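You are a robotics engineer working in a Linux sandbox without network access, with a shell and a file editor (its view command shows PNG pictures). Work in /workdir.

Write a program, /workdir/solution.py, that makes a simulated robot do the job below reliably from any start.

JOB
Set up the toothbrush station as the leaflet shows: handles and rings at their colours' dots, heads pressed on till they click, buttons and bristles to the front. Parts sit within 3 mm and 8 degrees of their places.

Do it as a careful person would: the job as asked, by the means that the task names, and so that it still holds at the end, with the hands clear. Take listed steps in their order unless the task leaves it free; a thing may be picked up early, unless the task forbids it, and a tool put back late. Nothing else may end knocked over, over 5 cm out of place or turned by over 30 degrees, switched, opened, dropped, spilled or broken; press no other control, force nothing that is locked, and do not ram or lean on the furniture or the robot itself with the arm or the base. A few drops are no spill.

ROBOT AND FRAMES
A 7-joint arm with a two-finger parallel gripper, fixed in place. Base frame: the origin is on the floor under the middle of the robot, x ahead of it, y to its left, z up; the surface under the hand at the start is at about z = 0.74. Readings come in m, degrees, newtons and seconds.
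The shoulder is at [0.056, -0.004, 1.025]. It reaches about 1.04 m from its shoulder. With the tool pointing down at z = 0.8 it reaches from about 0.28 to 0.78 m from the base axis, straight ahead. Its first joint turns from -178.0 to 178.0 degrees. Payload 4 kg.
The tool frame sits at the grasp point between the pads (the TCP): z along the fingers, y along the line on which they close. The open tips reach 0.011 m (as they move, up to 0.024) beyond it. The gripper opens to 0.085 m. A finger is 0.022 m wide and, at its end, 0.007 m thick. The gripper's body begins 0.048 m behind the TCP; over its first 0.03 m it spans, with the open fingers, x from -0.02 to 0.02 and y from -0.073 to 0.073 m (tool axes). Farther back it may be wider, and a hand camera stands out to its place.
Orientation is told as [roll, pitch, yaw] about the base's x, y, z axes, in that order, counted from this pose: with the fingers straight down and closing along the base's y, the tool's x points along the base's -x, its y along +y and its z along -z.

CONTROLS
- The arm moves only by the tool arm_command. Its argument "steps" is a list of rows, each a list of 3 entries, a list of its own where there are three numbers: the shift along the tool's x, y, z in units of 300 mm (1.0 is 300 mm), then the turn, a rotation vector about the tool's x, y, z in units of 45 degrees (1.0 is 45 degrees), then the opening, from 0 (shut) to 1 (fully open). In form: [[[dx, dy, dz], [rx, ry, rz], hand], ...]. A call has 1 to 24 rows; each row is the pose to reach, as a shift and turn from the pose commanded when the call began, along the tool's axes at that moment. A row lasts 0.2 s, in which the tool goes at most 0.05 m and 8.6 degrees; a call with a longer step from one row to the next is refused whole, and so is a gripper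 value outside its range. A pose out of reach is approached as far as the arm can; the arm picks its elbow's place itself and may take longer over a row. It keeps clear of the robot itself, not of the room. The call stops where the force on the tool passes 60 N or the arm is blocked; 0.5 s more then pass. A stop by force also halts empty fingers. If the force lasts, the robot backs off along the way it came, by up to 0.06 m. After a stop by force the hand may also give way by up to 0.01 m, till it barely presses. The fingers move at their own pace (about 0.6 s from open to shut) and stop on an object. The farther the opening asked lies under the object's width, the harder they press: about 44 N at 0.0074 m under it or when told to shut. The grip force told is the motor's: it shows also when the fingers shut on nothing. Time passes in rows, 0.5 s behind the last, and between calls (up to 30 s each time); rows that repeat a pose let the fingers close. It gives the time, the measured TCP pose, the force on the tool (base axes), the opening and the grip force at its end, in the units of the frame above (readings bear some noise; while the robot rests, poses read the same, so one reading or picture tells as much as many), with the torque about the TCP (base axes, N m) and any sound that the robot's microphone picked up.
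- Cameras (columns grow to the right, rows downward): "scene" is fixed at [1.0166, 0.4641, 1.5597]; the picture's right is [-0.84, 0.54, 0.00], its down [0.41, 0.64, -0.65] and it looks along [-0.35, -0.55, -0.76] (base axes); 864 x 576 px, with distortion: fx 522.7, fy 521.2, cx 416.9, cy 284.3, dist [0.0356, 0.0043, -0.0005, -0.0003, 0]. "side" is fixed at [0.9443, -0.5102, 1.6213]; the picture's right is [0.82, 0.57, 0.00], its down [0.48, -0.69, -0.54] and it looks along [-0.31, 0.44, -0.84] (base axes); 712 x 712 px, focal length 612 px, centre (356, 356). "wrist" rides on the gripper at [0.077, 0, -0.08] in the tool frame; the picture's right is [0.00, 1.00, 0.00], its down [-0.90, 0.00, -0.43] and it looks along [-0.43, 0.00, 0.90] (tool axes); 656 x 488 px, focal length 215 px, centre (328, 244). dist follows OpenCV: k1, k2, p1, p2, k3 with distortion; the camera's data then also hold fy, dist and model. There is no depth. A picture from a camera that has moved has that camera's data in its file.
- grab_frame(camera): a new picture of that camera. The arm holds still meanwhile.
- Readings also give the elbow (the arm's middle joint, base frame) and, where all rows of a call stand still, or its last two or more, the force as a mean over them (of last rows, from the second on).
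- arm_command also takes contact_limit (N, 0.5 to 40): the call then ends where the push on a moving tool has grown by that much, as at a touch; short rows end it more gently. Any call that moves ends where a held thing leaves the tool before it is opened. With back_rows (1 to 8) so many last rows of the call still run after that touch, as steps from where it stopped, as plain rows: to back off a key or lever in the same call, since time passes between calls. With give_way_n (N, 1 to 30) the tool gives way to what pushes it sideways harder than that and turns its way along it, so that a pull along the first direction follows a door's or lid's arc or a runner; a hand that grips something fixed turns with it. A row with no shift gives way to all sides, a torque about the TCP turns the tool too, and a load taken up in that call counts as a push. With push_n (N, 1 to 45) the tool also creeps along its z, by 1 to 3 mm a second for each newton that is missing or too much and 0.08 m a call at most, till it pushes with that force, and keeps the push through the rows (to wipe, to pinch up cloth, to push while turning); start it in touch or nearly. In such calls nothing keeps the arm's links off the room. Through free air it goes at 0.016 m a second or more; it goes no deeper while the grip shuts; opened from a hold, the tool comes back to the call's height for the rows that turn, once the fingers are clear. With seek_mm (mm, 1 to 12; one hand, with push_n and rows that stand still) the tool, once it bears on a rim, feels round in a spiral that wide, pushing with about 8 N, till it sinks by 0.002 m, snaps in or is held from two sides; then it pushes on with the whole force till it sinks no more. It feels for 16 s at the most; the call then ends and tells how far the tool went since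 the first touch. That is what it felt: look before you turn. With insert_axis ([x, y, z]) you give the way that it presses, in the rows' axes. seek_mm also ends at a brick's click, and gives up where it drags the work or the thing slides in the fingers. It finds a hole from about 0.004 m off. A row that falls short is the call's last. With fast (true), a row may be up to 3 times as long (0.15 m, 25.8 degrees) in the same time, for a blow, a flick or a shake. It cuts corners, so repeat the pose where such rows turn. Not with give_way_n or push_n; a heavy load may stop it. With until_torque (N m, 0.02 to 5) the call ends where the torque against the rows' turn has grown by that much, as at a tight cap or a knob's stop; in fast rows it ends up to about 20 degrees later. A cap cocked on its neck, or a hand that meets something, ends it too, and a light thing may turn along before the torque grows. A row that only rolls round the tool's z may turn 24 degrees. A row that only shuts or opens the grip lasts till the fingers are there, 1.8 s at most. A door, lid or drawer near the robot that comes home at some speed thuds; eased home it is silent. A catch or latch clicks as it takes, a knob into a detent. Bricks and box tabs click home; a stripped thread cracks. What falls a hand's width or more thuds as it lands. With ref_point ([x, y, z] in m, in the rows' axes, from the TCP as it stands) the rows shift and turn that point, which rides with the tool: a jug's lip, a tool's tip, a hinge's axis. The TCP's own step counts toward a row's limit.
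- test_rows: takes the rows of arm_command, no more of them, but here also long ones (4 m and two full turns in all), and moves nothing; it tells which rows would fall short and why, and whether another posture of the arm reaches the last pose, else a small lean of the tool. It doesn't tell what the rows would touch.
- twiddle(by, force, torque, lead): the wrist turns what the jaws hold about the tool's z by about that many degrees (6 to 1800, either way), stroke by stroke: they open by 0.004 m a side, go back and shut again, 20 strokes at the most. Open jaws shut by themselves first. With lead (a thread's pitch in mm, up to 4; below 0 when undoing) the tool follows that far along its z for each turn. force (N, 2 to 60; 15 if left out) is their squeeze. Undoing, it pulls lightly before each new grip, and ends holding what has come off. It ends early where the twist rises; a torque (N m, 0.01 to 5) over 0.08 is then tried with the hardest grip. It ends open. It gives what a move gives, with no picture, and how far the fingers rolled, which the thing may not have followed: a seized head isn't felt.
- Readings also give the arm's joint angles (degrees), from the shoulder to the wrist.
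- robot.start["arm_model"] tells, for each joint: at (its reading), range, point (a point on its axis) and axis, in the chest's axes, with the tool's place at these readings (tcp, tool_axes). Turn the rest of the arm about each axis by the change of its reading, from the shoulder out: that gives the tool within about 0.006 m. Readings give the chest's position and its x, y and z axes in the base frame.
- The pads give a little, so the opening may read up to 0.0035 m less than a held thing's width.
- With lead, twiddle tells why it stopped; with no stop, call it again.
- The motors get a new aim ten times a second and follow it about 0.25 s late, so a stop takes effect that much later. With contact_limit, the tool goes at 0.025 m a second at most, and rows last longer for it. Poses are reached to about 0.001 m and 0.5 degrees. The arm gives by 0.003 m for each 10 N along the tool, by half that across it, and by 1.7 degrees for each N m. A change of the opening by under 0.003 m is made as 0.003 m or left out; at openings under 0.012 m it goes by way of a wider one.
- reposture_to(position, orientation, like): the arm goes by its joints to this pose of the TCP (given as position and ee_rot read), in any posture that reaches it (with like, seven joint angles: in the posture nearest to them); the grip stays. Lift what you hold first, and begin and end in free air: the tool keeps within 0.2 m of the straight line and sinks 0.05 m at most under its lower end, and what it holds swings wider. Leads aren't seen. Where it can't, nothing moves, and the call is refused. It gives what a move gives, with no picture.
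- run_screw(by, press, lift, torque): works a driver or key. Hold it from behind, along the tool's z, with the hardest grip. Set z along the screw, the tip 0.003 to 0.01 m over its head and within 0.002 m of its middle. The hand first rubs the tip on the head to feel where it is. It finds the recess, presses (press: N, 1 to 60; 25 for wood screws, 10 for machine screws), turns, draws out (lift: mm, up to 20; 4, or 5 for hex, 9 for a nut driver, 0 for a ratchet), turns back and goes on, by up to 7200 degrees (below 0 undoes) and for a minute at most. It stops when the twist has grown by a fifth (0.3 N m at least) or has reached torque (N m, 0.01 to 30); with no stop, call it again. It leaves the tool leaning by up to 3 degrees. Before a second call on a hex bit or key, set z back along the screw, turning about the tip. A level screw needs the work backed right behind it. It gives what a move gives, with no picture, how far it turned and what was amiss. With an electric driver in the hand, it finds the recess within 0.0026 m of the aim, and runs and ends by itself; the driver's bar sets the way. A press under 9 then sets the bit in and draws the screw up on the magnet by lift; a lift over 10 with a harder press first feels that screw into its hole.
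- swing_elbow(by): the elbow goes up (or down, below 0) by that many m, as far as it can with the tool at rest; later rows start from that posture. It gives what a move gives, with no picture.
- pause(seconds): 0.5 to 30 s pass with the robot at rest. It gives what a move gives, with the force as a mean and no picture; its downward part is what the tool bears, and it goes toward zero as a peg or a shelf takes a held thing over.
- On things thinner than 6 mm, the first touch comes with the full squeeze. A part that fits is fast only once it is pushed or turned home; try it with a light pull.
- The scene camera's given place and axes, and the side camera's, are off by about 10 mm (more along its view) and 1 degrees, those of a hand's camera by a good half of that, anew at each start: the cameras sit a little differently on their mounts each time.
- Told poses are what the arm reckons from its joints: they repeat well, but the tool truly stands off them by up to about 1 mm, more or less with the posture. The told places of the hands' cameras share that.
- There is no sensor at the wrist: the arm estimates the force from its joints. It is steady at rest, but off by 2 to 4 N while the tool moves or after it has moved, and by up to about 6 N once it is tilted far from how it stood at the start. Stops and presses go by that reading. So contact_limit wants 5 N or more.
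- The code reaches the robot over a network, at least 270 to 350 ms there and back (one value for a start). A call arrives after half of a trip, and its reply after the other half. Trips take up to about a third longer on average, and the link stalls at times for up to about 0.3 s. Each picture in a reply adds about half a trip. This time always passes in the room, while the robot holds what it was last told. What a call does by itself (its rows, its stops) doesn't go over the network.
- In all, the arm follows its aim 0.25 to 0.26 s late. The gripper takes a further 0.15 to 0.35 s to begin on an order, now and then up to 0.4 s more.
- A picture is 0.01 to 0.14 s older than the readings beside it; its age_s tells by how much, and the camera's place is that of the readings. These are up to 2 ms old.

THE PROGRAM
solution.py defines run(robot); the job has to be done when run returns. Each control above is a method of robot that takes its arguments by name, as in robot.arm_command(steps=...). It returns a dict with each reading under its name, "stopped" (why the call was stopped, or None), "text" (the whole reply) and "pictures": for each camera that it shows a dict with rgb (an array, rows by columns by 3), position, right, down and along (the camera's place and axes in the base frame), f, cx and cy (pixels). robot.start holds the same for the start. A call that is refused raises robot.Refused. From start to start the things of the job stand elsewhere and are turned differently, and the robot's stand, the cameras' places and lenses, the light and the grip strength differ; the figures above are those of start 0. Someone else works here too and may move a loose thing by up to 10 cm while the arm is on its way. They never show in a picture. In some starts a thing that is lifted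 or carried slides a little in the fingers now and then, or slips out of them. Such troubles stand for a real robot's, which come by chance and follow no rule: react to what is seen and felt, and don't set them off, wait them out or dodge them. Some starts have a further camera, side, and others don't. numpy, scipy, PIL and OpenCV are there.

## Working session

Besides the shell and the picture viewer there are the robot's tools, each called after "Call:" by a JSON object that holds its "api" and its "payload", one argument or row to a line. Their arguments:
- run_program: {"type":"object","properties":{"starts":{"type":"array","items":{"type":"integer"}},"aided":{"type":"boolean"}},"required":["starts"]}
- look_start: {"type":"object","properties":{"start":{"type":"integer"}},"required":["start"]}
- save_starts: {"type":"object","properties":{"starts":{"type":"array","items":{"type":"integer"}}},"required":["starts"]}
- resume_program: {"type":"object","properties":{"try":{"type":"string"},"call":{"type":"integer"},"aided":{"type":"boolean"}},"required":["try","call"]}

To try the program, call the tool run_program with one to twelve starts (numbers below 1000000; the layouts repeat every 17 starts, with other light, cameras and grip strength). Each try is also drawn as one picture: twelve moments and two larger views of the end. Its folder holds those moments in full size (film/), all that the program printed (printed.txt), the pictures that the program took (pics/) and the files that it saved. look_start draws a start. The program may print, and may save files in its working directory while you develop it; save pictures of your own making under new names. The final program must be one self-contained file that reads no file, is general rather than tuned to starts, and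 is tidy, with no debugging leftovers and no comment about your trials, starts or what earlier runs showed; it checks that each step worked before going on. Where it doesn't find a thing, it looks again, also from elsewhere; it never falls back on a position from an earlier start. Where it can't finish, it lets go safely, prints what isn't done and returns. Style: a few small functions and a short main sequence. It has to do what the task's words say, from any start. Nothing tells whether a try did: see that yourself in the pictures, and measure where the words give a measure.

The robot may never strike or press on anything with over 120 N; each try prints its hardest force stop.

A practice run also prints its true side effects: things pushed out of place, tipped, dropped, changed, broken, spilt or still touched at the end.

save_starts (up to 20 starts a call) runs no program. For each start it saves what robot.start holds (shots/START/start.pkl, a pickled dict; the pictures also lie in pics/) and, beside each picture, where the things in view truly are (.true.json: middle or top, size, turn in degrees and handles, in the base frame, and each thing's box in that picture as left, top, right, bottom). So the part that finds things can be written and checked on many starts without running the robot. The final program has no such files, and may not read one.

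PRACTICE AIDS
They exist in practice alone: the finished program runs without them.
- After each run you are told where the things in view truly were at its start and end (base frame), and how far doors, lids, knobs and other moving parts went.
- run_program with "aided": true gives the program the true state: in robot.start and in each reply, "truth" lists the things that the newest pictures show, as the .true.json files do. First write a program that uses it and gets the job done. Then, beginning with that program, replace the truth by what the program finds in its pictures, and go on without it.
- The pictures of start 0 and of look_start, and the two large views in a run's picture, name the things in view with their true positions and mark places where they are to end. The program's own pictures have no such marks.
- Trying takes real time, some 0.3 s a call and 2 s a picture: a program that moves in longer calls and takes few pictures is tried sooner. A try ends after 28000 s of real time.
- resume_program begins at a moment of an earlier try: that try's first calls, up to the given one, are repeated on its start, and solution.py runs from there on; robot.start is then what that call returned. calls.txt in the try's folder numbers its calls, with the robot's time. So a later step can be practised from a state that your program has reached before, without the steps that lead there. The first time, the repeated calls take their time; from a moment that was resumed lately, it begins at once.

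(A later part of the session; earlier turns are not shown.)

```bash
cd /workdir; cat src/d_view.py src/e_base.py src/f_find.py
```

```text
# ---------------------------------------------------------------- pictures

class View:
    """A white-balanced picture with its camera's pose. Give hand and opening for the wrist camera."""

    def __init__(self, picture, hand=None, opening=None, mount=np.zeros(6)):
        self.image = balanced(picture["rgb"])
        self.focal = np.array([picture["f"], picture.get("fy", picture["f"])])
        self.centre = np.array([picture["cx"], picture["cy"]])
        self.lens = np.r_[picture.get("dist", []), np.zeros(5)][:5]
        self.told = np.eye(4)
        self.told[:3, :3] = Rotation.from_matrix(np.c_[picture["right"], picture["down"], picture["along"]]).as_matrix()
        self.told[:3, 3] = np.multiply(picture["position"], 1000)
        self.hand, self.opening, self.maps = None, opening, {}
        if hand is not None:
            self.told[:3, :3] = self.told[:3, :3] @ CAMERA_AXES.T
            self.told[:3, 3] = hand[:3]
            self.hand = pose_of(self.told, hand[5])
        self.set_mount(mount)

    def set_mount(self, mount):
        """Mount is how far the wrist camera truly sits from its nominal place on the hand."""
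        self.camera = self.told.copy()
        if self.hand is not None:
            self.camera = self.told @ matrix(mount + np.r_[CAMERA_PLACE, 0, 0, 0])
            self.camera[:3, :3] = self.camera[:3, :3] @ CAMERA_AXES
        self.eye, self.mount = self.camera[:3, 3], mount

    def from_hand(self):
        """The same view, with the hand's frame in place of the base frame."""
        view = copy(self)
        view.told, view.hand = np.eye(4), np.zeros(6)
        view.set_mount(self.mount)
        return view

    def project(self, points):
        local = (points - self.eye) @ self.camera[:3, :3]
        flat = local[..., :2] / np.maximum(local[..., 2:], 1.0)
        if self.lens.any():
            k1, k2, p1, p2, k3 = self.lens
            r2, cross = np.minimum((flat ** 2).sum(-1, keepdims=True), 4), flat[..., :1] * flat[..., 1:]
            flat = (flat * (1 + r2 * (k1 + r2 * (k2 + r2 * k3))) + 2 * cross * [p1, p2]
                    + (r2 + 2 * flat ** 2) * [p2, p1])
        return flat * self.focal + self.centre

    def map(self, name):
        """How well each pixel fits a colour or a feature, from 0 to 255."""
        if name not in self.maps:
            fits = self.open_pixels() if name == "open" else colour_map(self.image, name)
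            self.maps[name] = np.rint(255 * fits).astype("u1")
        return self.maps[name]

    def open_pixels(self):
        """The pixels that the hand does not cover."""
        rows, columns = self.image.shape[:2]
        if self.hand is None:
            return np.ones((rows, columns))
        pixels = np.stack(np.meshgrid(np.arange(1.5, columns, 4), np.arange(1.5, rows, 4)), -1)
        rays = unit(np.dstack([(pixels - self.centre) / self.focal, np.ones(pixels.shape[:2])]))
        balls = hand_balls(round(self.opening))
        balls = balls[(balls[:, 2] < 120) & (balls[:, 0] < 50)]
        centres = (to_world(self.hand, balls[:, :3]) - self.eye) @ self.camera[:3, :3]
        grazing = np.sqrt((centres ** 2).sum(1) - (balls[:, 3] + 1) ** 2)
        return cv2.resize(np.float32([(row @ centres.T < grazing).all(1) for row in rays]), (columns, rows))

    def hide(self, points):
        """Counts the region that the points span as covered."""
        hull = cv2.convexHull(np.clip(self.project(points), -3000, 3000).round().astype(np.int32))
        cv2.fillConvexPoly(self.map("open"), hull, 0)
        cv2.polylines(self.map("open"), [hull], True, 0, 3)

    def read(self, name, pixels):
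        return pick_pixels(self.map(name), pixels) / np.float32(255)

    def sample(self, name, points):
        return self.read(name, self.project(points))


def pick_pixels(image, pixels, how=cv2.INTER_LINEAR):
    grid = np.clip(pixels, -50, 5000).astype("f4").reshape(-1, pixels.shape[-2], 2)
    return cv2.remap(image, grid, None, how).reshape(pixels.shape[:-1] + image.shape[2:])


def balanced(rgb):
    """The picture scaled so that its light grey surfaces come out neutral and equally bright."""
    image = cv2.GaussianBlur(np.asarray(rgb, "f4") / 255, (0, 0), 0.6)
    pixels = image[::4, ::4].reshape(-1, 3)
    high = pixels.max(1)
    grey = pixels[(high > 0.6 * np.percentile(high, 95)) & (high - pixels.min(1) < 0.24 * high)]
    return image * (0.7 / np.median(grey, 0)).astype("f4") if len(grey) > 50 else image


HUES = {"teal": (173, 18, 0.20), "pink": (339, 26, 0.13), "blue": (226, 16, 0.18), "yellow": (51, 12, 0.33),
        "orange": (24, 12, 0.55), "green": (132, 24, 0.15), "bristles": (212, 14, 0.17)}


def colour_map(image, name):
    hue, saturation, value = cv2.split(cv2.cvtColor(image, cv2.COLOR_RGB2HSV))
    if name in HUES:
        middle, spread, least = HUES[name]
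        return (ramp(np.abs(wrap(hue - middle)), spread + 3, spread - 3)
                * ramp(saturation, least - 0.04, least + 0.04) * ramp(value, 0.12, 0.2))
    if name == "edges":
        slopes = [cv2.Sobel(np.sqrt(image), -1, *order) for order in ((1, 0), (0, 1))]
        return ramp(np.sqrt(np.square(slopes).sum((0, 3))), 0.05, 0.4)
    pale = ramp(saturation, 0.26, 0.16) * ramp(value, 0.2, 0.3)
    light = np.log(image.min(2) + 0.03)
    if name == "bump":
        return ramp(cv2.morphologyEx(light, cv2.MORPH_TOPHAT, np.ones((15, 15))), 0.08, 0.25)
    if name == "ridge":
        return pale * ramp(cv2.morphologyEx(light, cv2.MORPH_TOPHAT, np.ones((13, 13))), 0.08, 0.25)
    return pale


def edge_offsets(view, pixels, normals, reach):
    """How far along each normal the clearest nearby edge lies, and whether there is one."""
    steps = np.arange(-reach - 2, reach + 2.01, 0.25)
    strip = pick_pixels(view.image, pixels[:, None] + normals[:, None] * steps[:, None], cv2.INTER_CUBIC)
    slope = np.linalg.norm(gaussian_filter1d(strip, 2.5, axis=1, order=1), axis=2)[:, 6:-6]
    before, middle, after, steps = slope[:, :-2], slope[:, 1:-1], slope[:, 2:], steps[7:-7]
    merit = np.sqrt(middle) * ((middle >= before) & (middle > after)) * np.exp(-0.5 * (steps / reach) ** 2)
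    best = np.arange(len(pixels)), merit.argmax(1)
    shift = 0.125 * (after - before)[best] / np.maximum((2 * middle - before - after)[best], 1e-9)
    clear = (merit[best] > 0) & (middle[best] > 0.004)
    return np.where(clear, steps[best[1]] + shift, 0), clear


def fit_edges(views, values, free, outline, project, reaches, stiffness=0.0):
    """Adjusts the free values until the outline lies on the pictures' edges.

    outline(values, view) gives points and tangents; project(values, view, points) gives their pixels.
    Stiffness pulls the values toward zero. Returns the values and the share of the visible outline that found its edge.
    """
    values, share = np.array(values, float), 0.0
    for reach in reaches:
        slopes, gaps, shown = [], [], 0
        for view in views:
            rows = outline(values, view)
            pixels = project(values, view, rows[:, :3])
            tangents = unit(project(values, view, rows[:, :3] + 0.05 * rows[:, 3:]) - pixels)
            normals = tangents[:, ::-1] * [1, -1]
            offsets, clear = edge_offsets(view, pixels, normals, reach)
            visible = view.read("open", pixels) > 0.9
            moved = [project(values + 0.01 * np.eye(len(values))[k], view, rows[:, :3]) for k in free]
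            slopes.append((((np.array(moved) - pixels) * normals).sum(-1).T / 0.01)[clear & visible])
            gaps.append(offsets[clear & visible])
            shown += visible.sum()
        slopes, gaps, step = np.vstack(slopes), np.concatenate(gaps), np.zeros(len(free))
        if len(gaps) < 12:
            return values, 0.0
        for scale in np.geomspace(reach, max(reach / 5, 0.3), 8):
            weighted = slopes.T / (1 + ((gaps - slopes @ step) / scale) ** 2) ** 2
            step = np.linalg.solve(weighted @ slopes + (0.05 + stiffness) * np.eye(len(free)),
                                   weighted @ gaps - stiffness * values[list(free)])
        values[list(free)] += step
        share = (np.abs(gaps - slopes @ step) < 0.8).sum() / max(shown, 1)
    return values, share


class Sweep:
    """Lays the views over a level grid, to find where a thing's marks all fit."""

    def __init__(self, views, frame, ahead, across, spacing=2.0):
        x, y = np.meshgrid(np.arange(*ahead, spacing), np.arange(*across, spacing), indexing="ij")
        self.views, self.frame, self.spacing, self.layers = views, frame, spacing, {}
        self.grid = to_world(frame, np.dstack([x, y, 0 * x])).astype("f4")
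        self.trust = [1 / (1 + (np.linalg.norm(self.grid - view.eye, axis=2)
                                / (view.eye[2] - frame[2])) ** 8).astype("f4") for view in views]

    def layer(self, name, height):
        if (name, height) not in self.layers:
            fits, seen = 0.0, 1e-4
            for view, trust in zip(self.views, self.trust):
                pixels = view.project(self.grid + np.float32([0, 0, height]))
                weight = trust * view.read("open", pixels)
                fits, seen = fits + weight * view.read(name, pixels), seen + weight
            self.layers[name, height] = np.rint(255 * fits / seen).astype("u1")
        return self.layers[name, height]

    def score(self, marks, stance):
        """How well each grid point fits a thing that has this pose relative to it."""
        score = 1.0
        for name, wanted, points in marks:
            share = np.mean([np.roll(self.layer(name, 4 * round(z / 4)),
                                     (-round(x / self.spacing), -round(y / self.spacing)), (0, 1))
                             for x, y, z in to_world(stance, points)], 0, "f4") / 255
            score = score * (share if wanted else 1 - share)
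        return score

    def peaks(self, marks, stances, least, gap):
        """Yields the best-fitting poses, the best first and at least gap apart, as (score, pose)."""
        tops, found = [], []
        for stance in stances:
            score = self.score(marks, stance)
            top = (score >= cv2.dilate(score, np.ones((5, 5)))) & (score > least)
            pose = chain(spin(self.frame[5]), stance)
            tops += [(value, pose + np.r_[point, 0, 0, 0]) for value, point in zip(score[top], self.grid[top])]
        for value, pose in sorted(tops, key=lambda top: -top[0]):
            if all(apart(pose, other) > gap for other in found):
                found.append(pose)
                yield value, pose


# ---------------------------------------------------------------- finding the base

def base_outline(values=None, view=None):
    holes = [circle((0, y, 0), 19) for y in SLOTS] + [circle((DOT_AHEAD, y, 0), 7, 20) for y in SLOTS]
    return np.vstack(holes + [circle((x, y, 0), radius) for x, y, radius in FRONT_HOLES.values()])


def read_dots(views, pose, scale=1.0):
    """The colour of each slot's dot, and how well the third best of them fits."""
    spots = to_world(pose, [circle((DOT_AHEAD, y * scale, 0), 2.5, 8)[:, :3] for y in SLOTS])
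    scores = np.mean([[view.sample(colour, spots).mean(1) for colour in COLOURS] for view in views], 0).T
    slots, colours = linear_sum_assignment(-scores)
    return [COLOURS[index] for index in colours], np.sort(scores[slots, colours])[1]


def base_likeness(view, pose, scale):
    """How well the view shows a row of dots on grey, with a dark hole behind each."""
    def brightness(x, y):
        spots = to_world(pose, circle((x, y * scale, 0), 12)[:, :3])
        return np.mean(pick_pixels(view.image, view.project(spots))) + 1e-3

    grey = view.sample("pale", to_world(pose, line((DOT_AHEAD + 13, -100, 0), (DOT_AHEAD + 13, 100, 0))[:, :3])).mean()
    holes = np.mean([ramp(brightness(0, y) / brightness(DOT_AHEAD, y), 1.0, 0.8) for y in SLOTS])
    return read_dots([view], pose, scale)[1] * grey * holes


def find_base(view):
    """The base's rough pose, or None."""
    sweep = Sweep([view], upright([0, 0, TABLE_HEIGHT + BASE_HEIGHT]), (-100, 1000), (-900, 900), 2.5)
    dots = []
    for colour in COLOURS:
        marks = [(colour, True, stem(0, radius=3)), (colour, False, stem(0, radius=15))]
        dots += [(colour, pose[:3]) for _, pose in islice(sweep.peaks(marks, [np.zeros(6)], 0.5, 15), 8)]
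    best, best_score = None, 0.45
    for (first, start), (last, end) in permutations(dots, 2):
        for low, high in ((SLOTS[0], SLOTS[3]), (SLOTS[0], SLOTS[2]), (SLOTS[1], SLOTS[3])):
            scale = apart(start, end) / (high - low)
            if first != last and 0.85 < scale < 1.15:
                yaw = wrap(bearing(end - start) - 90)
                pose = upright(to_world(upright(start, yaw), [-DOT_AHEAD, -low * scale, 0]), yaw)
                score = base_likeness(view, pose, scale)
                if score > best_score:
                    best, best_score = pose, score
    return best


def fit_base(views, base, free, reaches):
    """Fits the wrist camera's mount (values 0 to 5) and the base's pose (6 to 11) to views of the base."""
    def project(values, view, points):
        view.set_mount(values[:6])
        return view.project(to_world(values[6:], points))

    values, share = fit_edges(views, np.r_[views[0].mount, base], free, base_outline, project, reaches)
    for view in views:
        view.set_mount(values[:6])
    return values[6:], share


def find_leaflet(views, base):
    """The leaflet's pose, and the share of its edges found."""
    def project(values, view, points):
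        return view.project(to_world(values, points))

    corners = [(0, side * LEAFLET_HALF_WIDTH, height) for side, height in ((-1, 170), (-1, 0), (1, 0), (1, 170))]
    edges = [line(start, end, 24) for start, end in zip(corners, corners[1:])]
    marks = [("edges", True, edge[:, :3]) for edge in edges]
    stances = [LEAFLET_STANCE + spin(turn) for turn in range(-8, 9)]
    peaks = islice(Sweep(views, base, (-280, -40), (-460, 460)).peaks(marks, stances, 0, 8), 8)
    fits = [fit_edges(views, pose, (0, 1, 5), lambda *_: np.vstack(edges), project, (4, 3, 2, 1.5)) for _, pose in peaks]
    return max(fits, key=lambda fit: fit[1], default=(None, 0.0))


# ---------------------------------------------------------------- finding the parts

SEARCH_AREA = (-180, 320), (-600, 600)


def fit_part(views, part, free=(0, 1), reaches=(4, 2.5, 1.5, 1.5), frame=None, start=np.zeros(7), stiffness=0.0):
    """Fits a part's pose to the edges in the views. Also returns the share of its edges found.

    Values 0 to 5 shift and turn the part in the frame; value 6 spins it about its own axis.
    """
    frame = upright(part.pose[:3]) if frame is None else frame
    outer, inner = matrix(frame), np.linalg.inv(matrix(frame)) @ matrix(part.pose)

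    def placed(values):
        return outer @ matrix(values[:6]) @ inner @ matrix(spin(values[6]))

    def outline(values, view):
        return part_outline(part.kind, (np.linalg.inv(placed(values)) @ np.r_[view.eye, 1])[:3])

    def project(values, view, points):
        transform = placed(values)
        return view.project(points @ transform[:3, :3].T + transform[:3, 3])

    free = [index for index in free if index < 6 or part.shape.period]
    values, share = fit_edges(views, start, free, outline, project, reaches, stiffness)
    return replace(part, pose=pose_of(placed(values), part.pose[5])), share


def outline_map(view, part, name):
    return view.sample(name, to_world(part.pose, part_outline(part.kind, to_local(part.pose, view.eye))[:, :3]))


def refine(views, part):
    """Settles a part's place, and its turn from wherever that may be."""
    def edges(pose):
        return sum(outline_map(view, replace(part, pose=pose), "edges").sum() for view in views)

    def best_fit(poses, free):
        return max((fit_part(views, replace(part, pose=pose), free) for pose in poses), key=lambda fit: fit[1])

    fitted, share = fit_part(views, part)
    if 0.3 < share < 0.6:
        fitted, share = best_fit([fitted.pose] + [shifted(part.pose, *row[:3]) for row in circle(0, 5, 6)], (0, 1))
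    if not part.shape.period or share < 0.3:
        return fitted, share
    turns = [chain(fitted.pose, spin(turn)) for turn in np.arange(0, part.shape.period, 6)]
    return best_fit(sorted(turns, key=edges)[-3:], (0, 1, 6))


def fit_held(views, held):
    """A held part's pose in the hand's frame, where it may have slid and turned, and the share of its edges found."""
    def merit(slide):
        points = to_world(chain(grip, slide[:6], inverse(grip), held.pose, spin(slide[6])), outline)
        return np.min([view.sample("edges", points) for view in views], 0).mean() - 0.003 * np.linalg.norm(slide)

    views, grip = [view.from_hand() for view in views], upright(to_world(held.pose, [0, 0, held.shape.grips[0] + 12]))
    outline = part_outline(held.kind, to_local(held.pose, views[0].eye))[:, :3]
    rolls = (0,) if held.kind in ("ring", "tube") else (0, -2, 2, -4, 4, -6, 6)
    turns = (0, -8, 8) if held.kind == "handle" else (0,)
    slides = [np.array([x, 0, z, roll, pitch, 0, turn], float) for x, z, roll, pitch, turn
              in product((0, -2.5, 2.5), (0, 3, -3, -6), rolls, (0, -4, 4, -8, 8), turns)]
    free = (0, 1, 2, 3, 4) + (6,) * (len(turns) > 1)
    fits = [fit_part(views, held, free, (3, 2, 1.5, 1.5, 1.5), grip, slide, 0.2)
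            for slide in slides[:1] + sorted(slides, key=merit)[-8:]]
    return max(fits, key=lambda fit: fit[1] + 0.04 * (fit is fits[0]))


def in_colour(marks, colour):
    return [(colour if name == "own" else name, wanted, points) for name, wanted, points in marks]


def nearest_views(views, part, least=0.75):
    shown = [view for view in views if outline_map(view, part, "open").mean() > least]
    return sorted(shown, key=lambda view: apart(view.eye, part.middle))[:4]


def candidates(sweep, kind, colour, allowed):
    """The parts of one kind that stand on the table or a tray and whose marks and edges fit, the best first."""
    levels = (-BASE_HEIGHT, TRAY_HEIGHT - BASE_HEIGHT)
    turns = range(0, 360, 45) if kind == "head" else [0]
    stances = [upright([0, 0, level], turn) for level in levels for turn in turns]
    peaks = sweep.peaks(in_colour(SHAPES[kind].marks, colour), stances, 0.02, 12)
    tops, found = list(islice((peak for peak in peaks if allowed(peak[1])), 10)), []
    for score, pose in tops:
        near = nearest_views(sweep.views, Part(kind, colour, pose))
        if near and score > 0.25 * tops[0][0]:
            starts = [raised(pose, sweep.frame[2] + level - pose[2]) for level in levels]
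            part, share = max((refine(near, Part(kind, colour, start)) for start in starts), key=lambda fit: fit[1])
            if share > 0.6 and all(apart(part.pose, other.pose) > 12 for _, other in found):
                found.append((share * score ** 0.3, part))
    return [part for _, part in sorted(found, key=lambda entry: -entry[0])]


def on_base(pose, base):
    return box_gap(np.r_[pose[:2], base[2] - 1], base, *BASE_BOX) == 0


def find_parts(views, base, wanted):
    """The standing parts, at most as many of each (kind, colour) as wanted, and the pegs beside the rings."""
    def off_base(pose):
        return not on_base(pose, base)

    def beside_ring(pose):
        return 12 < min(apart(pose, part.pose) for part in found if part.kind == "ring") < 34

    sweep, found = Sweep(views, base, *SEARCH_AREA), []
    for (kind, colour), count in wanted.items():
        found += candidates(sweep, kind, colour, off_base)[:count]
    if any(part.kind == "ring" for part in found):
        found += candidates(sweep, "peg", "", beside_ring)
    return found


def any_stances(kind):
    """Poses of a part at every tilt, with its lowest point on the table, a tray, a holder or the base."""
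    return [resting(kind, tipped([0, 0, level], heading, tilt, 0))
            for level in (-BASE_HEIGHT, TRAY_HEIGHT - BASE_HEIGHT, -10, 0) for tilt in np.linspace(0, 179, 13)
            for heading in np.linspace(0, 360, 1 + int(23 * np.sin(np.radians(tilt))), endpoint=False)]


def fit_freely(views, part, changes):
    """The best fit of a part's whole pose, starting from each of the changes to it."""
    starts = [replace(part, pose=chain(part.pose, change)) for change in changes]
    return max((fit_part(views, start, range(6), (8, 6, 4, 3, 2, 1.5, 1.5), upright(start.middle)) for start in starts),
               key=lambda fit: fit[1])


def likeness(views, part, marks):
    """How well a part's marks show where they should, from 0 to 1."""
    score = 1.0
    for name, wanted, points in marks:
        shown, fits = np.array([[view.sample(key, to_world(part.pose, points)) for view in views] for key in ("open", name)])
        score *= (shown * (fits if wanted else 1 - fits)).sum() / (shown.sum() + 0.01)
    return score


def find_stray(views, room, kind, colour):
    """A part, other than the room's, that lies, leans or stands where it fell, as a list of one or none."""
    def sight(part):
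        """The views that show a part well; none if it is a picture on the leaflet, or cannot be where it seems."""
        axis = to_world(part.pose, [[0, 0, 0], [0, 0, part.shape.height]])
        possible = box_gap(axis, room.leaflet, *LEAFLET_BOX).min() > 0 and skin(part)[:, 2].min() > table - 4
        near = nearest_views(views, part, 0.6) if possible else []
        return near if len(near) > 1 else []

    base, table = room.base, room.base[2] - BASE_HEIGHT
    dots = [to_world(base, circle((DOT_AHEAD, y, 0), 7)[:, :3]) for y in SLOTS]
    for view, points in product(views, [skin(part) for part in room.parts] + dots):
        view.hide(points)
    marks = in_colour(FALLEN_MARKS.get(kind, SHAPES[kind].marks), colour)
    peaks = islice(Sweep(views, base, *SEARCH_AREA).peaks(marks, any_stances(kind), 0.15, 6), 400)
    guesses = [(Part(kind, colour, pose), score ** 0.3) for score, pose in peaks]
    guesses = islice(((part, weight) for part, weight in guesses if sight(part)), 40)
    fits = [(*fit_freely(sight(part), part, [spin(0)]), weight) for part, weight in guesses]
    changes = [upright([0, 0, shift]) for shift in (0, -8, 8, -18, 18)]
    changes += [spin(turn) for turn in np.arange(30, SHAPES[kind].period, 30)]
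    best, best_merit = [], 0.42
    for part, _, _ in sorted((fit for fit in fits if sight(fit[0])), key=lambda fit: -fit[1] * fit[2])[:4]:
        near = sight(part)
        part, share = fit_freely(near, fit_freely(near, part, changes)[0], changes)
        merit = share * likeness(near, part, marks) ** 0.3
        note("  stray", part, part.middle, lean(part.pose), share, merit)
        if share > 0.5 and merit > best_merit and sight(part):
            best, best_merit = [straightened(part, base)], merit
    return best


def straightened(part, base):
    """The part as it truly stands, if it seems to stand, either way up for a ring, on a known surface."""
    if part.kind == "ring" and lean(part.pose) > 90:
        part = replace(part, pose=chain(part.pose, [0, 0, part.shape.height, 180, 0, 0]))
    if lean(part.pose) > (12 if part.kind == "ring" else 6):
        return part
    foot = part.middle - [0, 0, part.shape.height / 2]
    for level in (-BASE_HEIGHT, TRAY_HEIGHT - BASE_HEIGHT, 0):
        if abs(base[2] + level - foot[2]) < 1.8:
            foot[2] = base[2] + level
    return replace(part, pose=upright(foot, part.pose[5]))
```

```bash
cd /workdir; cat src/g_plan.py src/h_bench.py
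```

```text
# ---------------------------------------------------------------- keeping clear, and choosing grips

FREE_SPOTS = tuple(product((130, 155), (0, -70, 70)))  # in the base's frame


def part_balls(part):
    """A part as discs (x, y, z, radius) across its axis."""
    profile = part.shape.profile
    heights = np.unique(np.r_[np.arange(0, part.shape.height, 12), [row[0] for row in profile]])
    spots = [(0, y, height, thick) for height, (thick, wide) in zip(heights, section(profile, heights))
             for y in np.unique(np.linspace(thick - wide, wide - thick, 5))]
    spots = np.array(spots + [(5.5, 0, part.shape.height, 6.3)] * (part.kind == "head"))
    return np.c_[to_world(part.pose, spots[:, :3]), spots[:, 3]]


def carried(poses, balls):
    """Balls given in the hand's frame, at each of the hand's poses."""
    return np.array([np.c_[to_world(pose, balls[:, :3]), balls[:, 3]] for pose in poses])


def gaps_to_parts(balls, parts):
    """The least gap between each set of balls and the parts, counting all the room below a part as taken."""
    gaps = np.full(len(balls), np.inf)
    for part in parts:
        columns = part_balls(part)
        columns[:, 2] += columns[:, 3] * np.sin(np.radians(lean(part.pose)))
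        spread = np.linalg.norm(columns[:, :2] - part.pose[:2], axis=1).max()
        near = np.linalg.norm(balls[..., :2] - part.pose[:2], axis=-1) - balls[..., 3] < spread + 50
        chosen = balls[near][:, None]
        aside = np.linalg.norm(chosen[..., :2] - columns[:, :2], axis=-1) - columns[:, 3]
        gap = np.hypot(np.maximum(aside, 0), np.maximum(chosen[..., 2] - columns[:, 2], 0)) - chosen[..., 3]
        np.minimum.at(gaps, np.nonzero(near)[0], gap.min(1))
    return gaps


@dataclass
class Room:
    """What the hand has to keep clear of."""
    base: np.ndarray
    leaflet: np.ndarray
    parts: list

    def gaps(self, balls, over_base=False):
        """The least gap between each set of balls and the parts, the leaflet and, unless over it, the base."""
        boxes = [(self.leaflet, *LEAFLET_BOX)] + ([] if over_base else [(self.base, *BASE_BOX)])
        gaps = [(box_gap(balls[..., :3], *box) - balls[..., 3]).min(1) for box in boxes]
        return np.min(gaps + [gaps_to_parts(balls, self.parts)], 0)


@dataclass
class Plan:
    """How to bring a part elsewhere: the hand's poses for taking and putting it, and the fingers' width and play."""
    cost: float = np.inf
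    part: Part = None
    take: np.ndarray = None
    put: np.ndarray = None
    width: float = 0.0
    play: float = TAKING_PLAY


def grip_pose(point, width, pitch, yaw):
    """The hand's pose over a point, with the lowest corner of the fingertips level with it."""
    shift = np.clip(pitch / 3, -6, 6)
    lift = (11 - abs(shift)) * abs(np.sin(np.radians(pitch)))
    turned = np.array([0, 0, lift, 0, pitch, yaw])
    return turned + np.r_[point - matrix(turned)[:3, :3] @ [shift, 0, tip_height(width)], 0, 0, 0]


def facing_out(pose):
    """The same pose, with its yaw counted from the side that faces away from the shoulder."""
    return np.r_[pose[:5], outward(pose) + wrap(pose[5] - outward(pose))]


def best_pose(poses, opening, room, over_base=False):
    """The cheapest of the hand's poses that is in reach and clear, as (cost, pose)."""
    poses = [pose for pose in map(facing_out, poses)
             if reachable(pose) and reachable(raised(pose, 60)) and reachable(drawn_in(raised(pose, 170)))]
    if not poses:
        return np.inf, None
    gaps = room.gaps(carried(poses, hand_balls(round(opening))), over_base)
    costs = [0.012 * abs(pose[5] - outward(pose)) + 0.04 * apart(pose, drawn_in(raised(pose, 170))) for pose in poses]
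    costs = np.where(gaps > 1, costs + 0.12 * np.maximum(8 - gaps, 0) ** 2, np.inf)
    return costs.min(), poses[costs.argmin()]


def plan_grip(part, seat, room):
    """The best plan for bringing a standing part to its seat."""
    def hand_at(pose, play):
        point, yaws = to_world(pose, [0, 0, height]), pose[5] + turn + np.arange(0, 360, shape.period or 10)
        poses = [grip_pose(point, shape.width, pitch, yaw) for yaw in yaws]
        return best_pose(poses, shape.width + play, room, on_base(pose, room.base))

    shape, best = part.shape, Plan()
    for pitch, height, turn in product(sorted(range(-40, 41, 5), key=abs), shape.grips, shape.turns):
        cost = 0.1 * abs(pitch) + 0.015 * abs(turn - np.median(shape.turns)) + shape.grips.index(height)
        hand = grip_pose([0, 0, height], shape.width, pitch, turn)
        if cost < best.cost and fits_in_hand(to_local(hand, surface_points(part.kind)), shape.width):
            (take_cost, take), (put_cost, put) = hand_at(part.pose, TAKING_PLAY), hand_at(seat, PUTTING_PLAY)
            if cost + take_cost + put_cost < best.cost:
                best = Plan(cost + take_cost + put_cost, part, take, put, shape.width)
    return best


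def clears_floor(hand, floor):
    """Whether all of the hand but its fingertips stays above that height."""
    balls = carried([hand], hand_balls(WIDE_OPENING)[hand_balls(WIDE_OPENING)[:, 2] > 15])[0]
    return (balls[:, 2] - balls[:, 3]).min() > floor + 10


def fallen_grips(part, room):
    """The ways to take a fallen part across its axis, as plans that have no end yet, the best first."""
    floor, grips = skin(part)[:, 2].min(), []
    fits = (TAKING_PLAY, 9, 0), (7, 9, 2), (7, 5, 4)  # the fingers' play, their depth under the axis, and the cost
    for height, pitch, side in product(part.shape.waists, range(-70, 71, 10), (0, 180)):
        width, point = 2 * section(part.shape.profile, height).max(), to_world(part.pose, [0, 0, height])
        for play, depth, cost in fits:
            tips = np.r_[point[:2], max(point[2] - depth, floor + 2.5)]
            hand = grip_pose(tips, width, pitch, bearing(matrix(part.pose)[:3, 2]) + side)
            if clears_floor(hand, floor) and fits_in_hand(to_local(hand, skin(part)), width):
                take_cost, take = best_pose([hand], width + play, room)
                cost += take_cost + 0.0005 * pitch ** 2 + part.shape.waists.index(height)
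                grips.append(Plan(cost, part, take, None, width, play))
    return sorted(grips, key=lambda grip: grip.cost)


def plan_tip(grips, goals, room):
    """The best plan for bringing a fallen part, with one of the grips, to one of the goal poses."""
    best = Plan()
    for grip in grips:
        if grip.cost < best.cost:
            puts = [chain(goal, inverse(grip.part.pose), grip.take) for goal in goals]
            puts = [put for put in puts if abs(put[4]) < 78 and abs(put[3]) < 5 and clears_floor(put, TABLE_HEIGHT)]
            cost, put = best_pose(puts, WIDE_OPENING, room)
            if put is not None and grip.cost + cost + 0.0005 * put[4] ** 2 < best.cost:
                best = replace(grip, cost=grip.cost + cost + 0.0005 * put[4] ** 2, put=put)
    return best


def free_poses(part, tilt, room):
    """Poses of a fallen part at that tilt on the bare table in front of the base, with room around them."""
    turn = Rotation.from_matrix(matrix(part.pose)[:3, :3]).as_euler("ZYZ", degrees=True)[2]
    poses = []
    for (x, y), heading in product(FREE_SPOTS, range(0, 360, 20)):
        pose = tipped([0, 0, 0], room.base[5] + heading, tilt, turn)
        pose[:3] = to_world(room.base, [x, y, -BASE_HEIGHT]) - to_world(pose, [0, 0, part.shape.height / 2]) * [1, 1, 0]
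        if tilt > 0 or part.shape.period < 360 or abs(wrap(pose[5] - room.base[5])) < 100:
            poses.append(resting(part.kind, pose))
    gaps = room.gaps(np.array([part_balls(replace(part, pose=pose)) for pose in poses]))
    return [pose for pose, gap in zip(poses, gaps) if gap > 18]


def plan_standing_up(part, room):
    """A plan that stands a fallen part on the table or, failing that, lays it where it can be stood up from."""
    def standing_up(fallen):
        goals = [pose for tilt in part.shape.rests for pose in free_poses(fallen, tilt, room)]
        return plan_tip(fallen_grips(fallen, room), goals, room)

    plan = standing_up(part)
    if plan.part is not None:
        return plan
    grips = fallen_grips(part, room)
    plans = [(plan_tip(grips, [pose], room), pose) for pose in free_poses(part, 89, room)]
    plans = sorted((entry for entry in plans if entry[0].part is not None), key=lambda entry: entry[0].cost)
    return next((plan for plan, pose in plans if standing_up(replace(part, pose=pose)).cost < plan.cost + 12), Plan())


def plan_rolling(part, room):
    """A plan for wiping over a lying part's top with the shut fingers, to roll it toward the side with more room."""
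    across = unit(np.cross(matrix(part.pose)[:3, 2], [0, 0, 1]))
    way = max((across, -across), key=lambda way: room.gaps(part_balls(part)[None] + np.r_[12 * way, 0])[0])
    stroke = np.r_[22 * way, 0, 0, 0]
    tops = [to_world(part.pose, [0, 0, height]) + [0, 0, section(part.shape.profile, height)[0]]
            for height in part.shape.waists]
    starts = [grip_pose(top - 5 * way, SLIT, 0, bearing(way) + turn) for top in tops for turn in (0, 90, 180, 270)]
    cost, start = best_pose([pose for pose in starts if best_pose([pose + stroke], SLIT, room)[0] < 5], SLIT, room)
    return Plan(cost, part, start, start + stroke) if cost < np.inf and 75 < lean(part.pose) < 105 else Plan()


def route(start, goal, balls, room):
    """The corners of a way that goes up, across as low as is clear, and down."""
    for height in np.arange(max(start[2], goal[2]), 1250, 15):
        over = [np.r_[pose[:2], height, pose[3:]] for pose in (start, goal)]
        across = [drawn_in(pose) for pose in over[:1] + between(*over, 20)]
        if room.gaps(carried(across, balls)).min() > 14:
            return [end for begin, end in zip([start] + over, over + [goal]) if np.abs(end - begin).max() > 0.5]
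    raise Trouble("no clear way")


# ---------------------------------------------------------------- the robot at the station

# The hand's poses in the base's frame, as (x, y, z, pitch, yaw).
BASE_LOOKS = ((0, 0, 190, 15, 80), (0, 0, 190, 0, 30), (0, 0, 190, 15, -80), (0, 0, 190, 0, -30),
              (10, 0, 100, 0, 0), (40, 0, 110, -18, 0), (20, 0, 120, 22, 0))
SURVEY_SPOTS = ((130, -150), (130, -260), (130, -400), (10, -400), (10, -260), (60, 0),
                (130, 150), (130, 260), (130, 400), (10, 400), (10, 260))
SAFE_HEIGHT, SURVEY_HEIGHT = 1190.0, 200.0


class Bench:
    """The arm, with what is known about the base and the parts."""

    def __init__(self, robot):
        self.robot, self.arm = robot, Arm(robot)
        self.mount, self.base, self.leaflet, self.colours = np.zeros(6), None, None, ()
        self.loose, self.placed, self.snags = [], [], []
        self.held, self.origin = None, None  # a part posed in the hand's frame, and the pose it was taken from
        self.survey_shifts = cycle((0, 30, -30))

    def over_base(self, x, y, z, pitch=0.0, yaw=0.0):
        return drawn_in(np.r_[to_world(self.base, [x, y, z]), 0, pitch, self.base[5] + yaw])

    def balls(self):
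        balls = hand_balls(round(max(self.arm.width, self.arm.opening)))
        return balls if self.held is None else np.vstack([balls, part_balls(self.held)])

    def room(self, *without):
        parts = [part for part in self.loose + self.placed + self.snags if part not in without]
        return Room(self.base, self.leaflet, parts)

    def travel(self, goal):
        self.arm.move(*route(self.arm.pose, goal, self.balls(), self.room()))

    def start_over(self):
        """Rises, and brings the arm high over the base in its working posture."""
        self.arm.rise(SAFE_HEIGHT)
        self.arm.unfold(self.over_base(0, 0, 400))

    def look(self, pose=None):
        if pose is not None:
            self.travel(pose)
        picture = self.robot.grab_frame(camera="wrist")["pictures"]["wrist"]
        return View(picture, self.arm.pose, self.arm.width, self.mount)


def first_views(bench):
    """Pictures in which to search for the base: those of the fixed cameras, then from the hand all around."""
    yield from (View(picture) for camera, picture in bench.robot.start["pictures"].items() if camera != "wrist")
    for heading in (0, -45, 45, -20, 20):
        bench.arm.unfold(chain(spin(heading), upright([540, 0, SAFE_HEIGHT - 20])))
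        yield bench.look()


def study_base(bench):
    """Settles the poses of base, leaflet and wrist camera from close by; returns whether that worked."""
    bench.leaflet = chain(bench.base, upright([-80, 0, 0]), LEAFLET_STANCE)
    bench.start_over()
    for height in (400, 190):
        views = [bench.look(bench.over_base(20, 0, height))]
        bench.base = find_base(views[0])
        if bench.base is None:
            return False
    views += [bench.look(bench.over_base(*spot)) for spot in BASE_LOOKS]
    bench.base, share = fit_base(views, bench.base, (0, 1, 2, 3, 4, 5, 6, 7, 8, 11), (12, 12, 8, 5, 3, 2, 1.5, 1.5))
    bench.mount, bench.colours = views[0].mount, read_dots(views, bench.base)[0]
    bench.leaflet, leaflet_share = find_leaflet(views, bench.base)
    note("base", bench.base, bench.mount, share, bench.colours, bench.leaflet, leaflet_share)
    return share > 0.7 and leaflet_share > 0.6


def locate_base(bench):
    bench.arm.rise(SAFE_HEIGHT)
    for view in first_views(bench):
        bench.base, bench.mount = find_base(view), np.zeros(6)
        with suppress(Trouble):
            if bench.base is not None and study_base(bench):
                return
        note("TROUBLE base not seen")
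        bench.arm.rise(SAFE_HEIGHT)
    raise Trouble("the base is not found")


def survey_pose(bench, x, y):
    """The lowest pose over a spot from which to look without coming near what is already set up."""
    poses = [bench.over_base(x, y, z) for z in np.arange(SURVEY_HEIGHT, 400, 20)]
    return poses[np.argmax(bench.room().gaps(carried(poses, bench.balls())) > 20)]


def survey(bench, steps):
    """Finds the steps' parts. While one is missing, looks again from elsewhere, also for parts that have fallen."""
    def missing():
        return wanted - Counter(part.name for part in bench.loose)

    wanted = Counter(part.name for part in steps)
    bench.arm.grip(FULL_OPENING)
    for again in range(3):
        shift = next(bench.survey_shifts)
        views = [bench.look(survey_pose(bench, x + shift, y + shift)) for x, y in SURVEY_SPOTS]
        bench.loose = find_parts(views, bench.base, wanted)
        for kind, colour in missing().elements() if again else ():
            bench.loose += find_stray(views, bench.room(), kind, colour)
        note("survey", *[f"\n   {part} {part.pose.round(1)}" for part in bench.loose])
        if not missing():
            return
        note("TROUBLE missing", missing())
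    if steps[0].name in missing() and bench.origin is not None:
        bench.loose.append(replace(steps[0]))  # it may have slipped home; the next look and grip will tell
```

```bash
cd /workdir; cat src/i_steps.py src/z_main.py; cat dev/build.sh dev/hook.py dev/m_resume.py dev/rep.py
```

```text
# ---------------------------------------------------------------- taking and seating a part

NUDGES = ((0, 0), (1.3, 0), (-1.3, 0), (0, 1.3), (0, -1.3), (2.8, 0), (-2.8, 0))


def above(hand, part, width):
    """The hand's pose, raised until the fingertips are well over the part's top."""
    return raised(hand, skin(part)[:, 2].max() + 25 - to_world(hand, [0, 0, tip_height(width)])[2])


def choose(bench, wanted, parts):
    """The plan for that one of the parts which is easiest to bring to the seat."""
    under = [part for part in bench.placed if apart(part.seat, wanted.seat) < 5]
    plans = [plan_grip(part, wanted.seat, bench.room(part, *under)) for part in parts]
    plan = min(plans, key=lambda plan: plan.cost, default=Plan())
    note("plan", wanted, plan.cost, plan.take, plan.put)
    if plan.part is None:
        raise Trouble("there is no room to grip it" if parts else "it is not found")
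    return plan


def has_gone(view, part, parts):
    """Whether the view has a clear sight of the part's place and shows it empty."""
    sight = np.c_[np.linspace(view.eye, to_world(part.pose, [0, 0, part.shape.height / 2]), 40), np.full(40, 6)]
    clear = gaps_to_parts(sight[None], [other for other in parts if other is not part])[0] > 0
    return part.kind != "peg" and clear and nearest_views([view], part) and fit_part([view], part)[1] < 0.3


def look_before_taking(bench, plan, wary):
    """The part as it shows from over it. If wary, also makes sure that its neighbours are in their places."""
    part = plan.part
    view = bench.look(above(plan.take, part, plan.width))
    seen, share = fit_part([view], part, (0, 1, 6) if part.stands else (0, 1))
    note("take", part, seen.pose - part.pose, share)
    neighbours = [other for other in bench.loose if wary and apart(other.pose, part.pose) < 180]
    if share < 0.42 or any(has_gone(view, other, bench.loose) for other in neighbours):
        raise Trouble("things are not where they were seen")
    return seen


def take_part(bench, plan, wary):
    """Grips the plan's part where it is seen now, and lifts it."""
    arm = bench.arm
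    arm.opening = plan.width + plan.play
    seen = look_before_taking(bench, plan, wary)
    hand = facing_out(chain(seen.pose, inverse(plan.part.pose), plan.take))
    arm.align(raised(above(hand, seen, plan.width), -20))
    arm.lower(hand[2])
    if arm.pose[2] > hand[2] + 2.5:
        tips = to_world(arm.pose, [(0, side * (arm.width / 2 + 4), tip_height(arm.width)) for side in (1, -1)])
        bench.snags += [Part("peg", "", upright(tip)) for tip in tips]
        raise Trouble("something is in the fingers' way")
    arm.align(hand)
    arm.grip(0)
    note("  gripped", arm.width, arm.reply["grip_force"], arm.pose - hand)
    if abs(arm.width - plan.width) > (3 if seen.stands else 7):
        raise Trouble("the fingers did not close on it properly")
    bench.loose.remove(plan.part)
    bench.held = replace(seen, pose=chain(inverse(arm.pose), seen.pose) * [1, 0, 1, 1, 1, 1])
    bench.origin = seen.pose
    arm.rise(arm.pose[2] + 25, step=6)


def seat_in_sight(bench, views, wanted):
    """Where the part has to go in fact: on the handle as it was seen to stand, or in the hole as it shows now."""
    for part in bench.placed:
        if part.kind == "handle" and apart(part.seat, wanted.seat) < 5:
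            return np.r_[part.pose[:2], wanted.seat[2:]]
    base, share = fit_base(views, bench.base, (6, 7), (4, 2.5, 1.5, 1.5))
    note("  seat", (base - bench.base)[:2], share)
    return wanted.seat + (base - bench.base if share > 0.5 else 0)


def hand_pose_for(held, place, hand):
    """The hand's pose that stands the held part on the place, turning the least from the given pose."""
    yaw, period = chain(hand, held.pose)[5], held.shape.period
    return chain(upright(place[:3], yaw + (wrap(place[5] - yaw, period) if period else 0)), inverse(held.pose))


def aim_at_seat(bench, wanted, hand):
    """Looks at the held part and its seat; returns the hand's pose that brings the part home."""
    views = [bench.look(raised(hand, wanted.shape.entry + height)) for height in (60, 22)]
    held, share = fit_held(views, bench.held)
    note("  held", to_local(bench.held.pose, held.pose[:3]), held.pose[3:] - bench.held.pose[3:], share, bench.arm.width, bench.held.pose)
    if share > 0.5:
        bench.held = held
    return hand_pose_for(bench.held, seat_in_sight(bench, views, wanted), hand)


def insert(arm, home, entry, slack, nudges):
    """Feels the held part into its place with light pushes; returns whether it got to within the slack."""
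    for nudge in nudges:
        arm.align(shifted(home, *nudge, entry + 3))
        before = np.inf
        while arm.pose[2] < before - 0.5:
            before = arm.pose[2]
            arm.lower(home[2] - 3, 2.5)
            note("  push", nudge, arm.pose - home, arm.reply["force"], bool(arm.reply["stopped"]))
            if arm.pose[2] < home[2] + slack:
                return True
        arm.rise(home[2] + entry + 3, step=6)
    return False


def snap_on(arm):
    """Presses the held head down, harder each time, until it clicks."""
    for force in (20, 27, 34, 40):
        arm.lower(arm.pose[2] - 30, 1.3, force)
        note("  press", force, arm.pose, arm.reply["force"], arm.reply.get("heard"))
        if any(sound in str(arm.reply.get("heard")) for sound in ("snap", "click")):
            return
    raise Trouble("it does not click")


def put_part(bench, wanted, hand):
    arm, shape = bench.arm, wanted.shape
    for extra, nudges in ((0, NUDGES[:1]), (0, NUDGES), (1, NUDGES[:1]), (2, NUDGES)):
        home = aim_at_seat(bench, wanted, hand)
        if insert(arm, home, shape.entry, shape.slack + extra, nudges):
            break
    else:
        raise Trouble("it does not go in")
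    if wanted.kind == "head":
        snap_on(arm)
    arm.grip(shape.width + PUTTING_PLAY)
    bench.held = None
    arm.move(above(home, wanted, shape.width), step=12)


def inspect(bench, wanted):
    """The part as it stands at its seat, and whether it sits right. In doubt, looks from the side as well."""
    views, over = [bench.look()], bench.arm.pose
    for free in ((0, 1, 6), (0, 1, 2, 6)):
        part, share = fit_part(views, wanted, free)
        error = part.pose - wanted.seat
        note("  check", error, share)
        if share > 0.4 and np.linalg.norm(error[:3]) < 2.8 and abs(error[5]) < (8 if wanted.kind == "head" else 5):
            return part, True
        if len(views) == 1:
            views += [bench.look(shifted(over, 0, y, 30)) for y in (-45, 45)]
    if share < 0.4:
        raise Trouble("it is not seen on its seat")
    return part, False


def install(bench, wanted, wary):
    """Brings a part to its seat, and sets it again if it does not sit right. One that is on the base goes first."""
    parts = [part for part in bench.loose if part.name == wanted.name]
    parts = [part for part in parts if on_base(part.pose, bench.base)] or parts
    for _ in range(3):
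        plan = choose(bench, wanted, parts)
        take_part(bench, plan, wary)
        put_part(bench, wanted, plan.put)
        part, right = inspect(bench, wanted)
        if right:
            bench.placed.append(part)
            return
        note("TROUBLE sits wrong")
        parts = [part]
        bench.loose.append(part)
    raise Trouble("it does not sit right")


# ---------------------------------------------------------------- after a mishap

def roll_out(bench, plan):
    """Rolls a lying part a little way under the fingertips."""
    arm = bench.arm
    arm.grip(SLIT)
    bench.travel(raised(plan.take, 15))
    arm.align(raised(plan.take, 6))
    arm.lower(plan.take[2] - 10, 1.5, 5)
    note("  touch", arm.pose - plan.take, arm.reply["force"], bool(arm.reply["stopped"]))
    arm.follow(between(arm.pose, arm.pose + plan.put - plan.take, 1.5), push_n=6)
    note("  rolled", arm.pose - plan.put, arm.reply["force"])
    arm.rise(arm.pose[2] + 20, step=6)


def stand_up(bench, plan):
    """Picks up a fallen part and sets it on the table in front of the base, upright if the arm can."""
    arm, part = bench.arm, plan.part
    take_part(bench, plan, wary=False)
    bench.travel(raised(plan.put, 60))
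    arm.move(raised(plan.put, 12), step=12)
    arm.lower(plan.put[2] - 8, 2.0, 5)
    note("  stood", arm.pose - plan.put, arm.reply["force"], arm.width)
    standing, bench.held = replace(part, pose=chain(arm.pose, bench.held.pose)), None
    arm.grip(WIDE_OPENING)
    arm.move(above(arm.pose, standing, WIDE_OPENING), step=12)
    bench.loose.append(standing)


def rescue(bench, part):
    """Does the next thing that helps a fallen part back on its foot."""
    for planner, action in ((plan_standing_up, stand_up), (plan_rolling, roll_out)):
        plan = planner(part, bench.room(part))
        note("RECOVER", action.__name__, part, part.middle, lean(part.pose), plan.cost, plan.take, plan.put, plan.play)
        if plan.part is not None:
            return action(bench, plan)
    raise Trouble(f"there is no room to pick up the fallen {part}")


def set_down(bench):
    """Puts the held part back where it was taken from or, failing that, on whatever is below it."""
    hand = facing_out(chain(bench.origin, inverse(bench.held.pose)))
    with suppress(Trouble):
        bench.travel(raised(hand, 30))
        if insert(bench.arm, hand, 20, 3, NUDGES + NUDGES[:1]):
            return
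    with suppress(Trouble):
        bench.arm.lower(hand[2] - 10)


def free_hand(bench):
    """Sets down whatever the hand still holds, lets go and rises."""
    arm = bench.arm
    arm.settle()
    if bench.held is not None and not arm.is_empty():
        set_down(bench)
    bench.held = None
    if arm.opening == 0:
        arm.grip(arm.width + PUTTING_PLAY)
    arm.rise(max(arm.pose[2], TABLE_HEIGHT + 260), step=20)


# ---------------------------------------------------------------- the job

def leaflet_steps(bench):
    """The parts on their seats, in the leaflet's order."""
    spots = [(kind, colour if kind in ("handle", "ring") else "", 0, y)
             for kind in ("cup", "handle", "ring", "head") for y, colour in zip(SLOTS, bench.colours)]
    spots += [(kind, "", x, y) for kind, (x, y, _) in FRONT_HOLES.items()]
    seats = [chain(bench.base, upright([x, y, SHAPES[kind].level - HOLE_DEPTH])) for kind, _, x, y in spots]
    return [Part(kind, colour, seat, seat) for (kind, colour, _, _), seat in zip(spots, seats)]


def carry_out(bench, steps):
    """Does the first of the steps. After a mishap, looks everything over, stands up what fell and starts anew."""
    for attempt in range(9):
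        try:
            if attempt:
                free_hand(bench)
                bench.start_over()
                survey(bench, steps)
            fallen = [part for part in bench.loose if not part.stands]
            if not fallen:
                return install(bench, steps[0], wary=attempt == 0)
            rescue(bench, fallen[attempt % len(fallen)])
        except Trouble as trouble:
            print(f"Setback with the {steps[0]}: {trouble}.")
            note("TROUBLE", steps[0], trouble)
    raise Trouble(f"the {steps[0]} could not be put in place")


def run(robot):
    bench, steps = Bench(robot), []
    try:
        locate_base(bench)
        steps = leaflet_steps(bench)
        survey(bench, steps)
        while steps:
            carry_out(bench, steps)
            steps.pop(0)
        print("The toothbrush station is set up.")
    except Trouble as trouble:
        print(f"Stopping, as {trouble}. Not in place: {', '.join(map(str, steps)) or 'all parts'}.")
    with suppress(Trouble):
        free_hand(bench)
        bench.arm.rise(SAFE_HEIGHT)
#!/bin/bash
# usage: build.sh final | build.sh [extra files...]
cd /workdir
if [ "$1" = final ]; then cat src/[a-z]_*.py | grep -v '^\s*note(' > solution.py
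else cat src/[a-z]_*.py "$@" dev/hook.py > solution.py; fi
python3 -m py_compile solution.py && wc -l solution.py; python3 -m pyflakes solution.py 2>/dev/null | head


# ---- dev logging proxy
import pickle as _pickle, traceback as _tb
_run = run
_state = {'calls': 0, 'pics': 0, 'time': 0}
def note(*things):
    def show(t):
        if isinstance(t, (np.ndarray, list)) and len(t) and not isinstance(t[0], str): return str(np.round(t, 1).tolist()).replace(',', '')
        return f'{t:.2f}' if isinstance(t, (float, np.floating)) else str(t)
    with open('log.txt', 'a') as f: f.write(f"c{_state['calls']} p{_state['pics']} " + ' '.join(map(show, things)) + '\n')
np.set_printoptions(suppress=True, linewidth=200)
class _Proxy:
    def __init__(s, robot):
        s._r = robot; s.start = robot.start; s.Refused = robot.Refused; s.log = []; s._keep('start', {}, robot.start)
    def _keep(s, name, kw, rep):
        rep = dict(rep)
        if rep.get('pictures'):
            rep['pictures'] = {c: {k: v for k, v in p.items() if k != 'rgb'} for c, p in rep['pictures'].items()}
            if name != 'start': _state['pics'] += 1
        _state['calls'] = len(s.log)
        if rep.get('heard') and 'push_n' not in kw: note('    HEARD', rep['heard'])
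        if rep.get('stopped') and 'contact_limit' not in kw and 'push_n' not in kw: note('    STOPPED', rep['stopped'])
        s.log.append((name, kw, rep))
    def __getattr__(s, name):
        def call(**kw):
            rep = getattr(s._r, name)(**kw); s._keep(name, kw, rep); return rep
        return call
def run(robot):
    p = _Proxy(robot)
    try: _run(p)
    except Exception:
        note(_tb.format_exc()); print(_tb.format_exc().splitlines()[-1][:200])
        p.grab_frame(camera='wrist'); p.grab_frame(camera='scene')
    finally: _pickle.dump(p.log, open('log.pkl', 'wb'))


TABLE = [([0.3111, -0.4797, 0.8973], [468.8, -369.7, 767.7, 0.0, 0.0, -44.7], [2.5, -0.2, 7.5, -0.3, -0.2, 1.0], [392.1, -299.6, 745.1, -0.0, -29.6, -44.6], 6), ([0.5935, -0.0028, 1.1301], [593.3, -30.3, 767.6, 0.0, 0.0, -0.0], [-7.4, -1.6, -3.3, 0.0, 0.2, 0.2], [485.0, -57.9, 745.0, 0.0, -29.6, -0.9], 6), ([0.5428, -0.1075, 0.9333], [543.3, -79.1, 767.0, 0.0, 0.0, -0.0], [6.2, 2.8, -5.6, 0.2, -0.1, 0.7], [435.2, -74.6, 744.4, 0.0, -29.6, -1.1], 1), ([0.4862, 0.3898, 1.1285], [542.8, 120.5, 768.1, 0.0, 0.0, 0.3], [-4.9, 3.9, -4.2, -0.8, 0.1, 0.6], [442.6, 95.9, 745.5, 0.0, -29.6, 0.1], 17), ([0.6529, 0.5001, 0.9588], [542.8, 120.5, 768.1, 0.0, 0.0, 0.3], [-4.9, 3.9, -4.2, -0.8, 0.1, 0.6], [442.6, 95.9, 745.5, 0.0, -29.6, 0.1], 9), ([0.5914, 0.0663, 1.1322], [592.9, 19.3, 768.6, 0.0, 0.0, 0.1], [-1.1, 6.8, -2.3, 0.3, 0.3, -0.3], [488.5, -19.4, 746.0, -0.0, -29.6, 2.1], 7), ([0.6445, 0.0593, 0.9784], [592.9, -29.8, 767.7, 0.0, 0.0, 0.1], [3.4, -1.3, 0.7, 0.4, 0.4, 0.3], [494.4, -30.2, 745.1, 0.0, -29.6, 0.0], 16)]
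def run(robot):
    bench = Bench(robot)
    _, base, mount, leaflet, n = min(TABLE, key=lambda row: np.linalg.norm(np.subtract(row[0], robot.start['position'])))
    bench.base, bench.mount, bench.leaflet, bench.colours = np.array(base), np.array(mount), np.array(leaflet), list(COLOURS)
    steps = leaflet_steps(bench); bench.placed, steps = steps[:n], steps[n:]
    bench.arm.opening = 0; bench.origin = np.zeros(6)
    free_hand(bench); bench.start_over(); survey(bench, steps)
    try: carry_out(bench, steps)
    except Trouble as t: print('GAVE UP', t)
    bench.arm.rise(SAFE_HEIGHT)
import re,sys,glob
# compact report: only what is unusual
for run in sys.argv[1:]:
  for d in sorted(glob.glob(f'/workdir/runs/{run}*'),key=lambda x:int(x.split('start')[-1])):
    L=[l.rstrip() for l in open(d+'/log.txt')]; out=[]; cur=''; pushes=[]; press=[]; checks=[]
    def flush():
        if len(pushes)>1: out.append(f'{cur} pushes '+' '.join(pushes))
        pushes.clear()
    for l in L:
        m=re.match(r'c(\d+) p(\d+) +(\w+) ?(.*)',l)
        if not m:
            if 'Error' in l or 'Trouble:' in l: out.append(l[:150])
            continue
        c,p,k,r=m.groups(); arr=[[float(x) for x in a.split()] for a in re.findall(r'\[([-0-9. ]+)\]',r)]
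        if k=='plan':
            flush(); cur=re.match(r'[a-z ]+',r).group(0).strip()
        elif k=='take':
            sh=float(r.split()[-1])
            if sh<0.7 or max(map(abs,arr[0][:2]))>1.5 or abs(arr[0][5])>5: out.append(f'p{p} take {r}')
        elif k=='near':
            low=[x for x in r.split() if float(x.split(':')[1])<0.4 and 'peg' not in x]
            if low: out.append(f'p{p} near {low}')
        elif k=='held':
            sh=float(r.split(']')[2].split()[0])
            if sh<0.6 or max(map(abs,arr[0]))>1.9 or max(map(abs,arr[1]))>2.5: out.append(f'c{c} p{p} {cur} held {arr[0]} {arr[1]} {sh}')
        elif k=='seat':
            if float(r.split()[-1])<0.55 or max(map(abs,arr[0]))>2: out.append(f'p{p} {cur} seat {r}')
        elif k=='push': pushes.append(r.split(')')[0].replace(' ','')[1:]+':'+str(arr[0][2]))
        elif k=='press': press.append(r.split()[0]+':'+str(arr[0][2])+r.split()[-1][:1])
        elif k=='check':
            sh=float(r.split()[-1]); checks.append(sh)
            if sh<0.48 or max(map(abs,arr[0][:2]))>2 or abs(arr[0][5])>4: out.append(f'p{p} {cur} check {r}')
        elif k in('TROUBLE','HEARD','STOPPED','RECOVER') and 'snap' not in r: out.append(f'c{c} p{p} {k} {r[:110]}')
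    flush()
    print('==',d.split('/')[-1],len(checks),'checks; press',' '.join(press)); [print('  ',o[:200]) for o in out]
```

```bash
cd /workdir; dev/build.sh
```

```text
1536 solution.py
```

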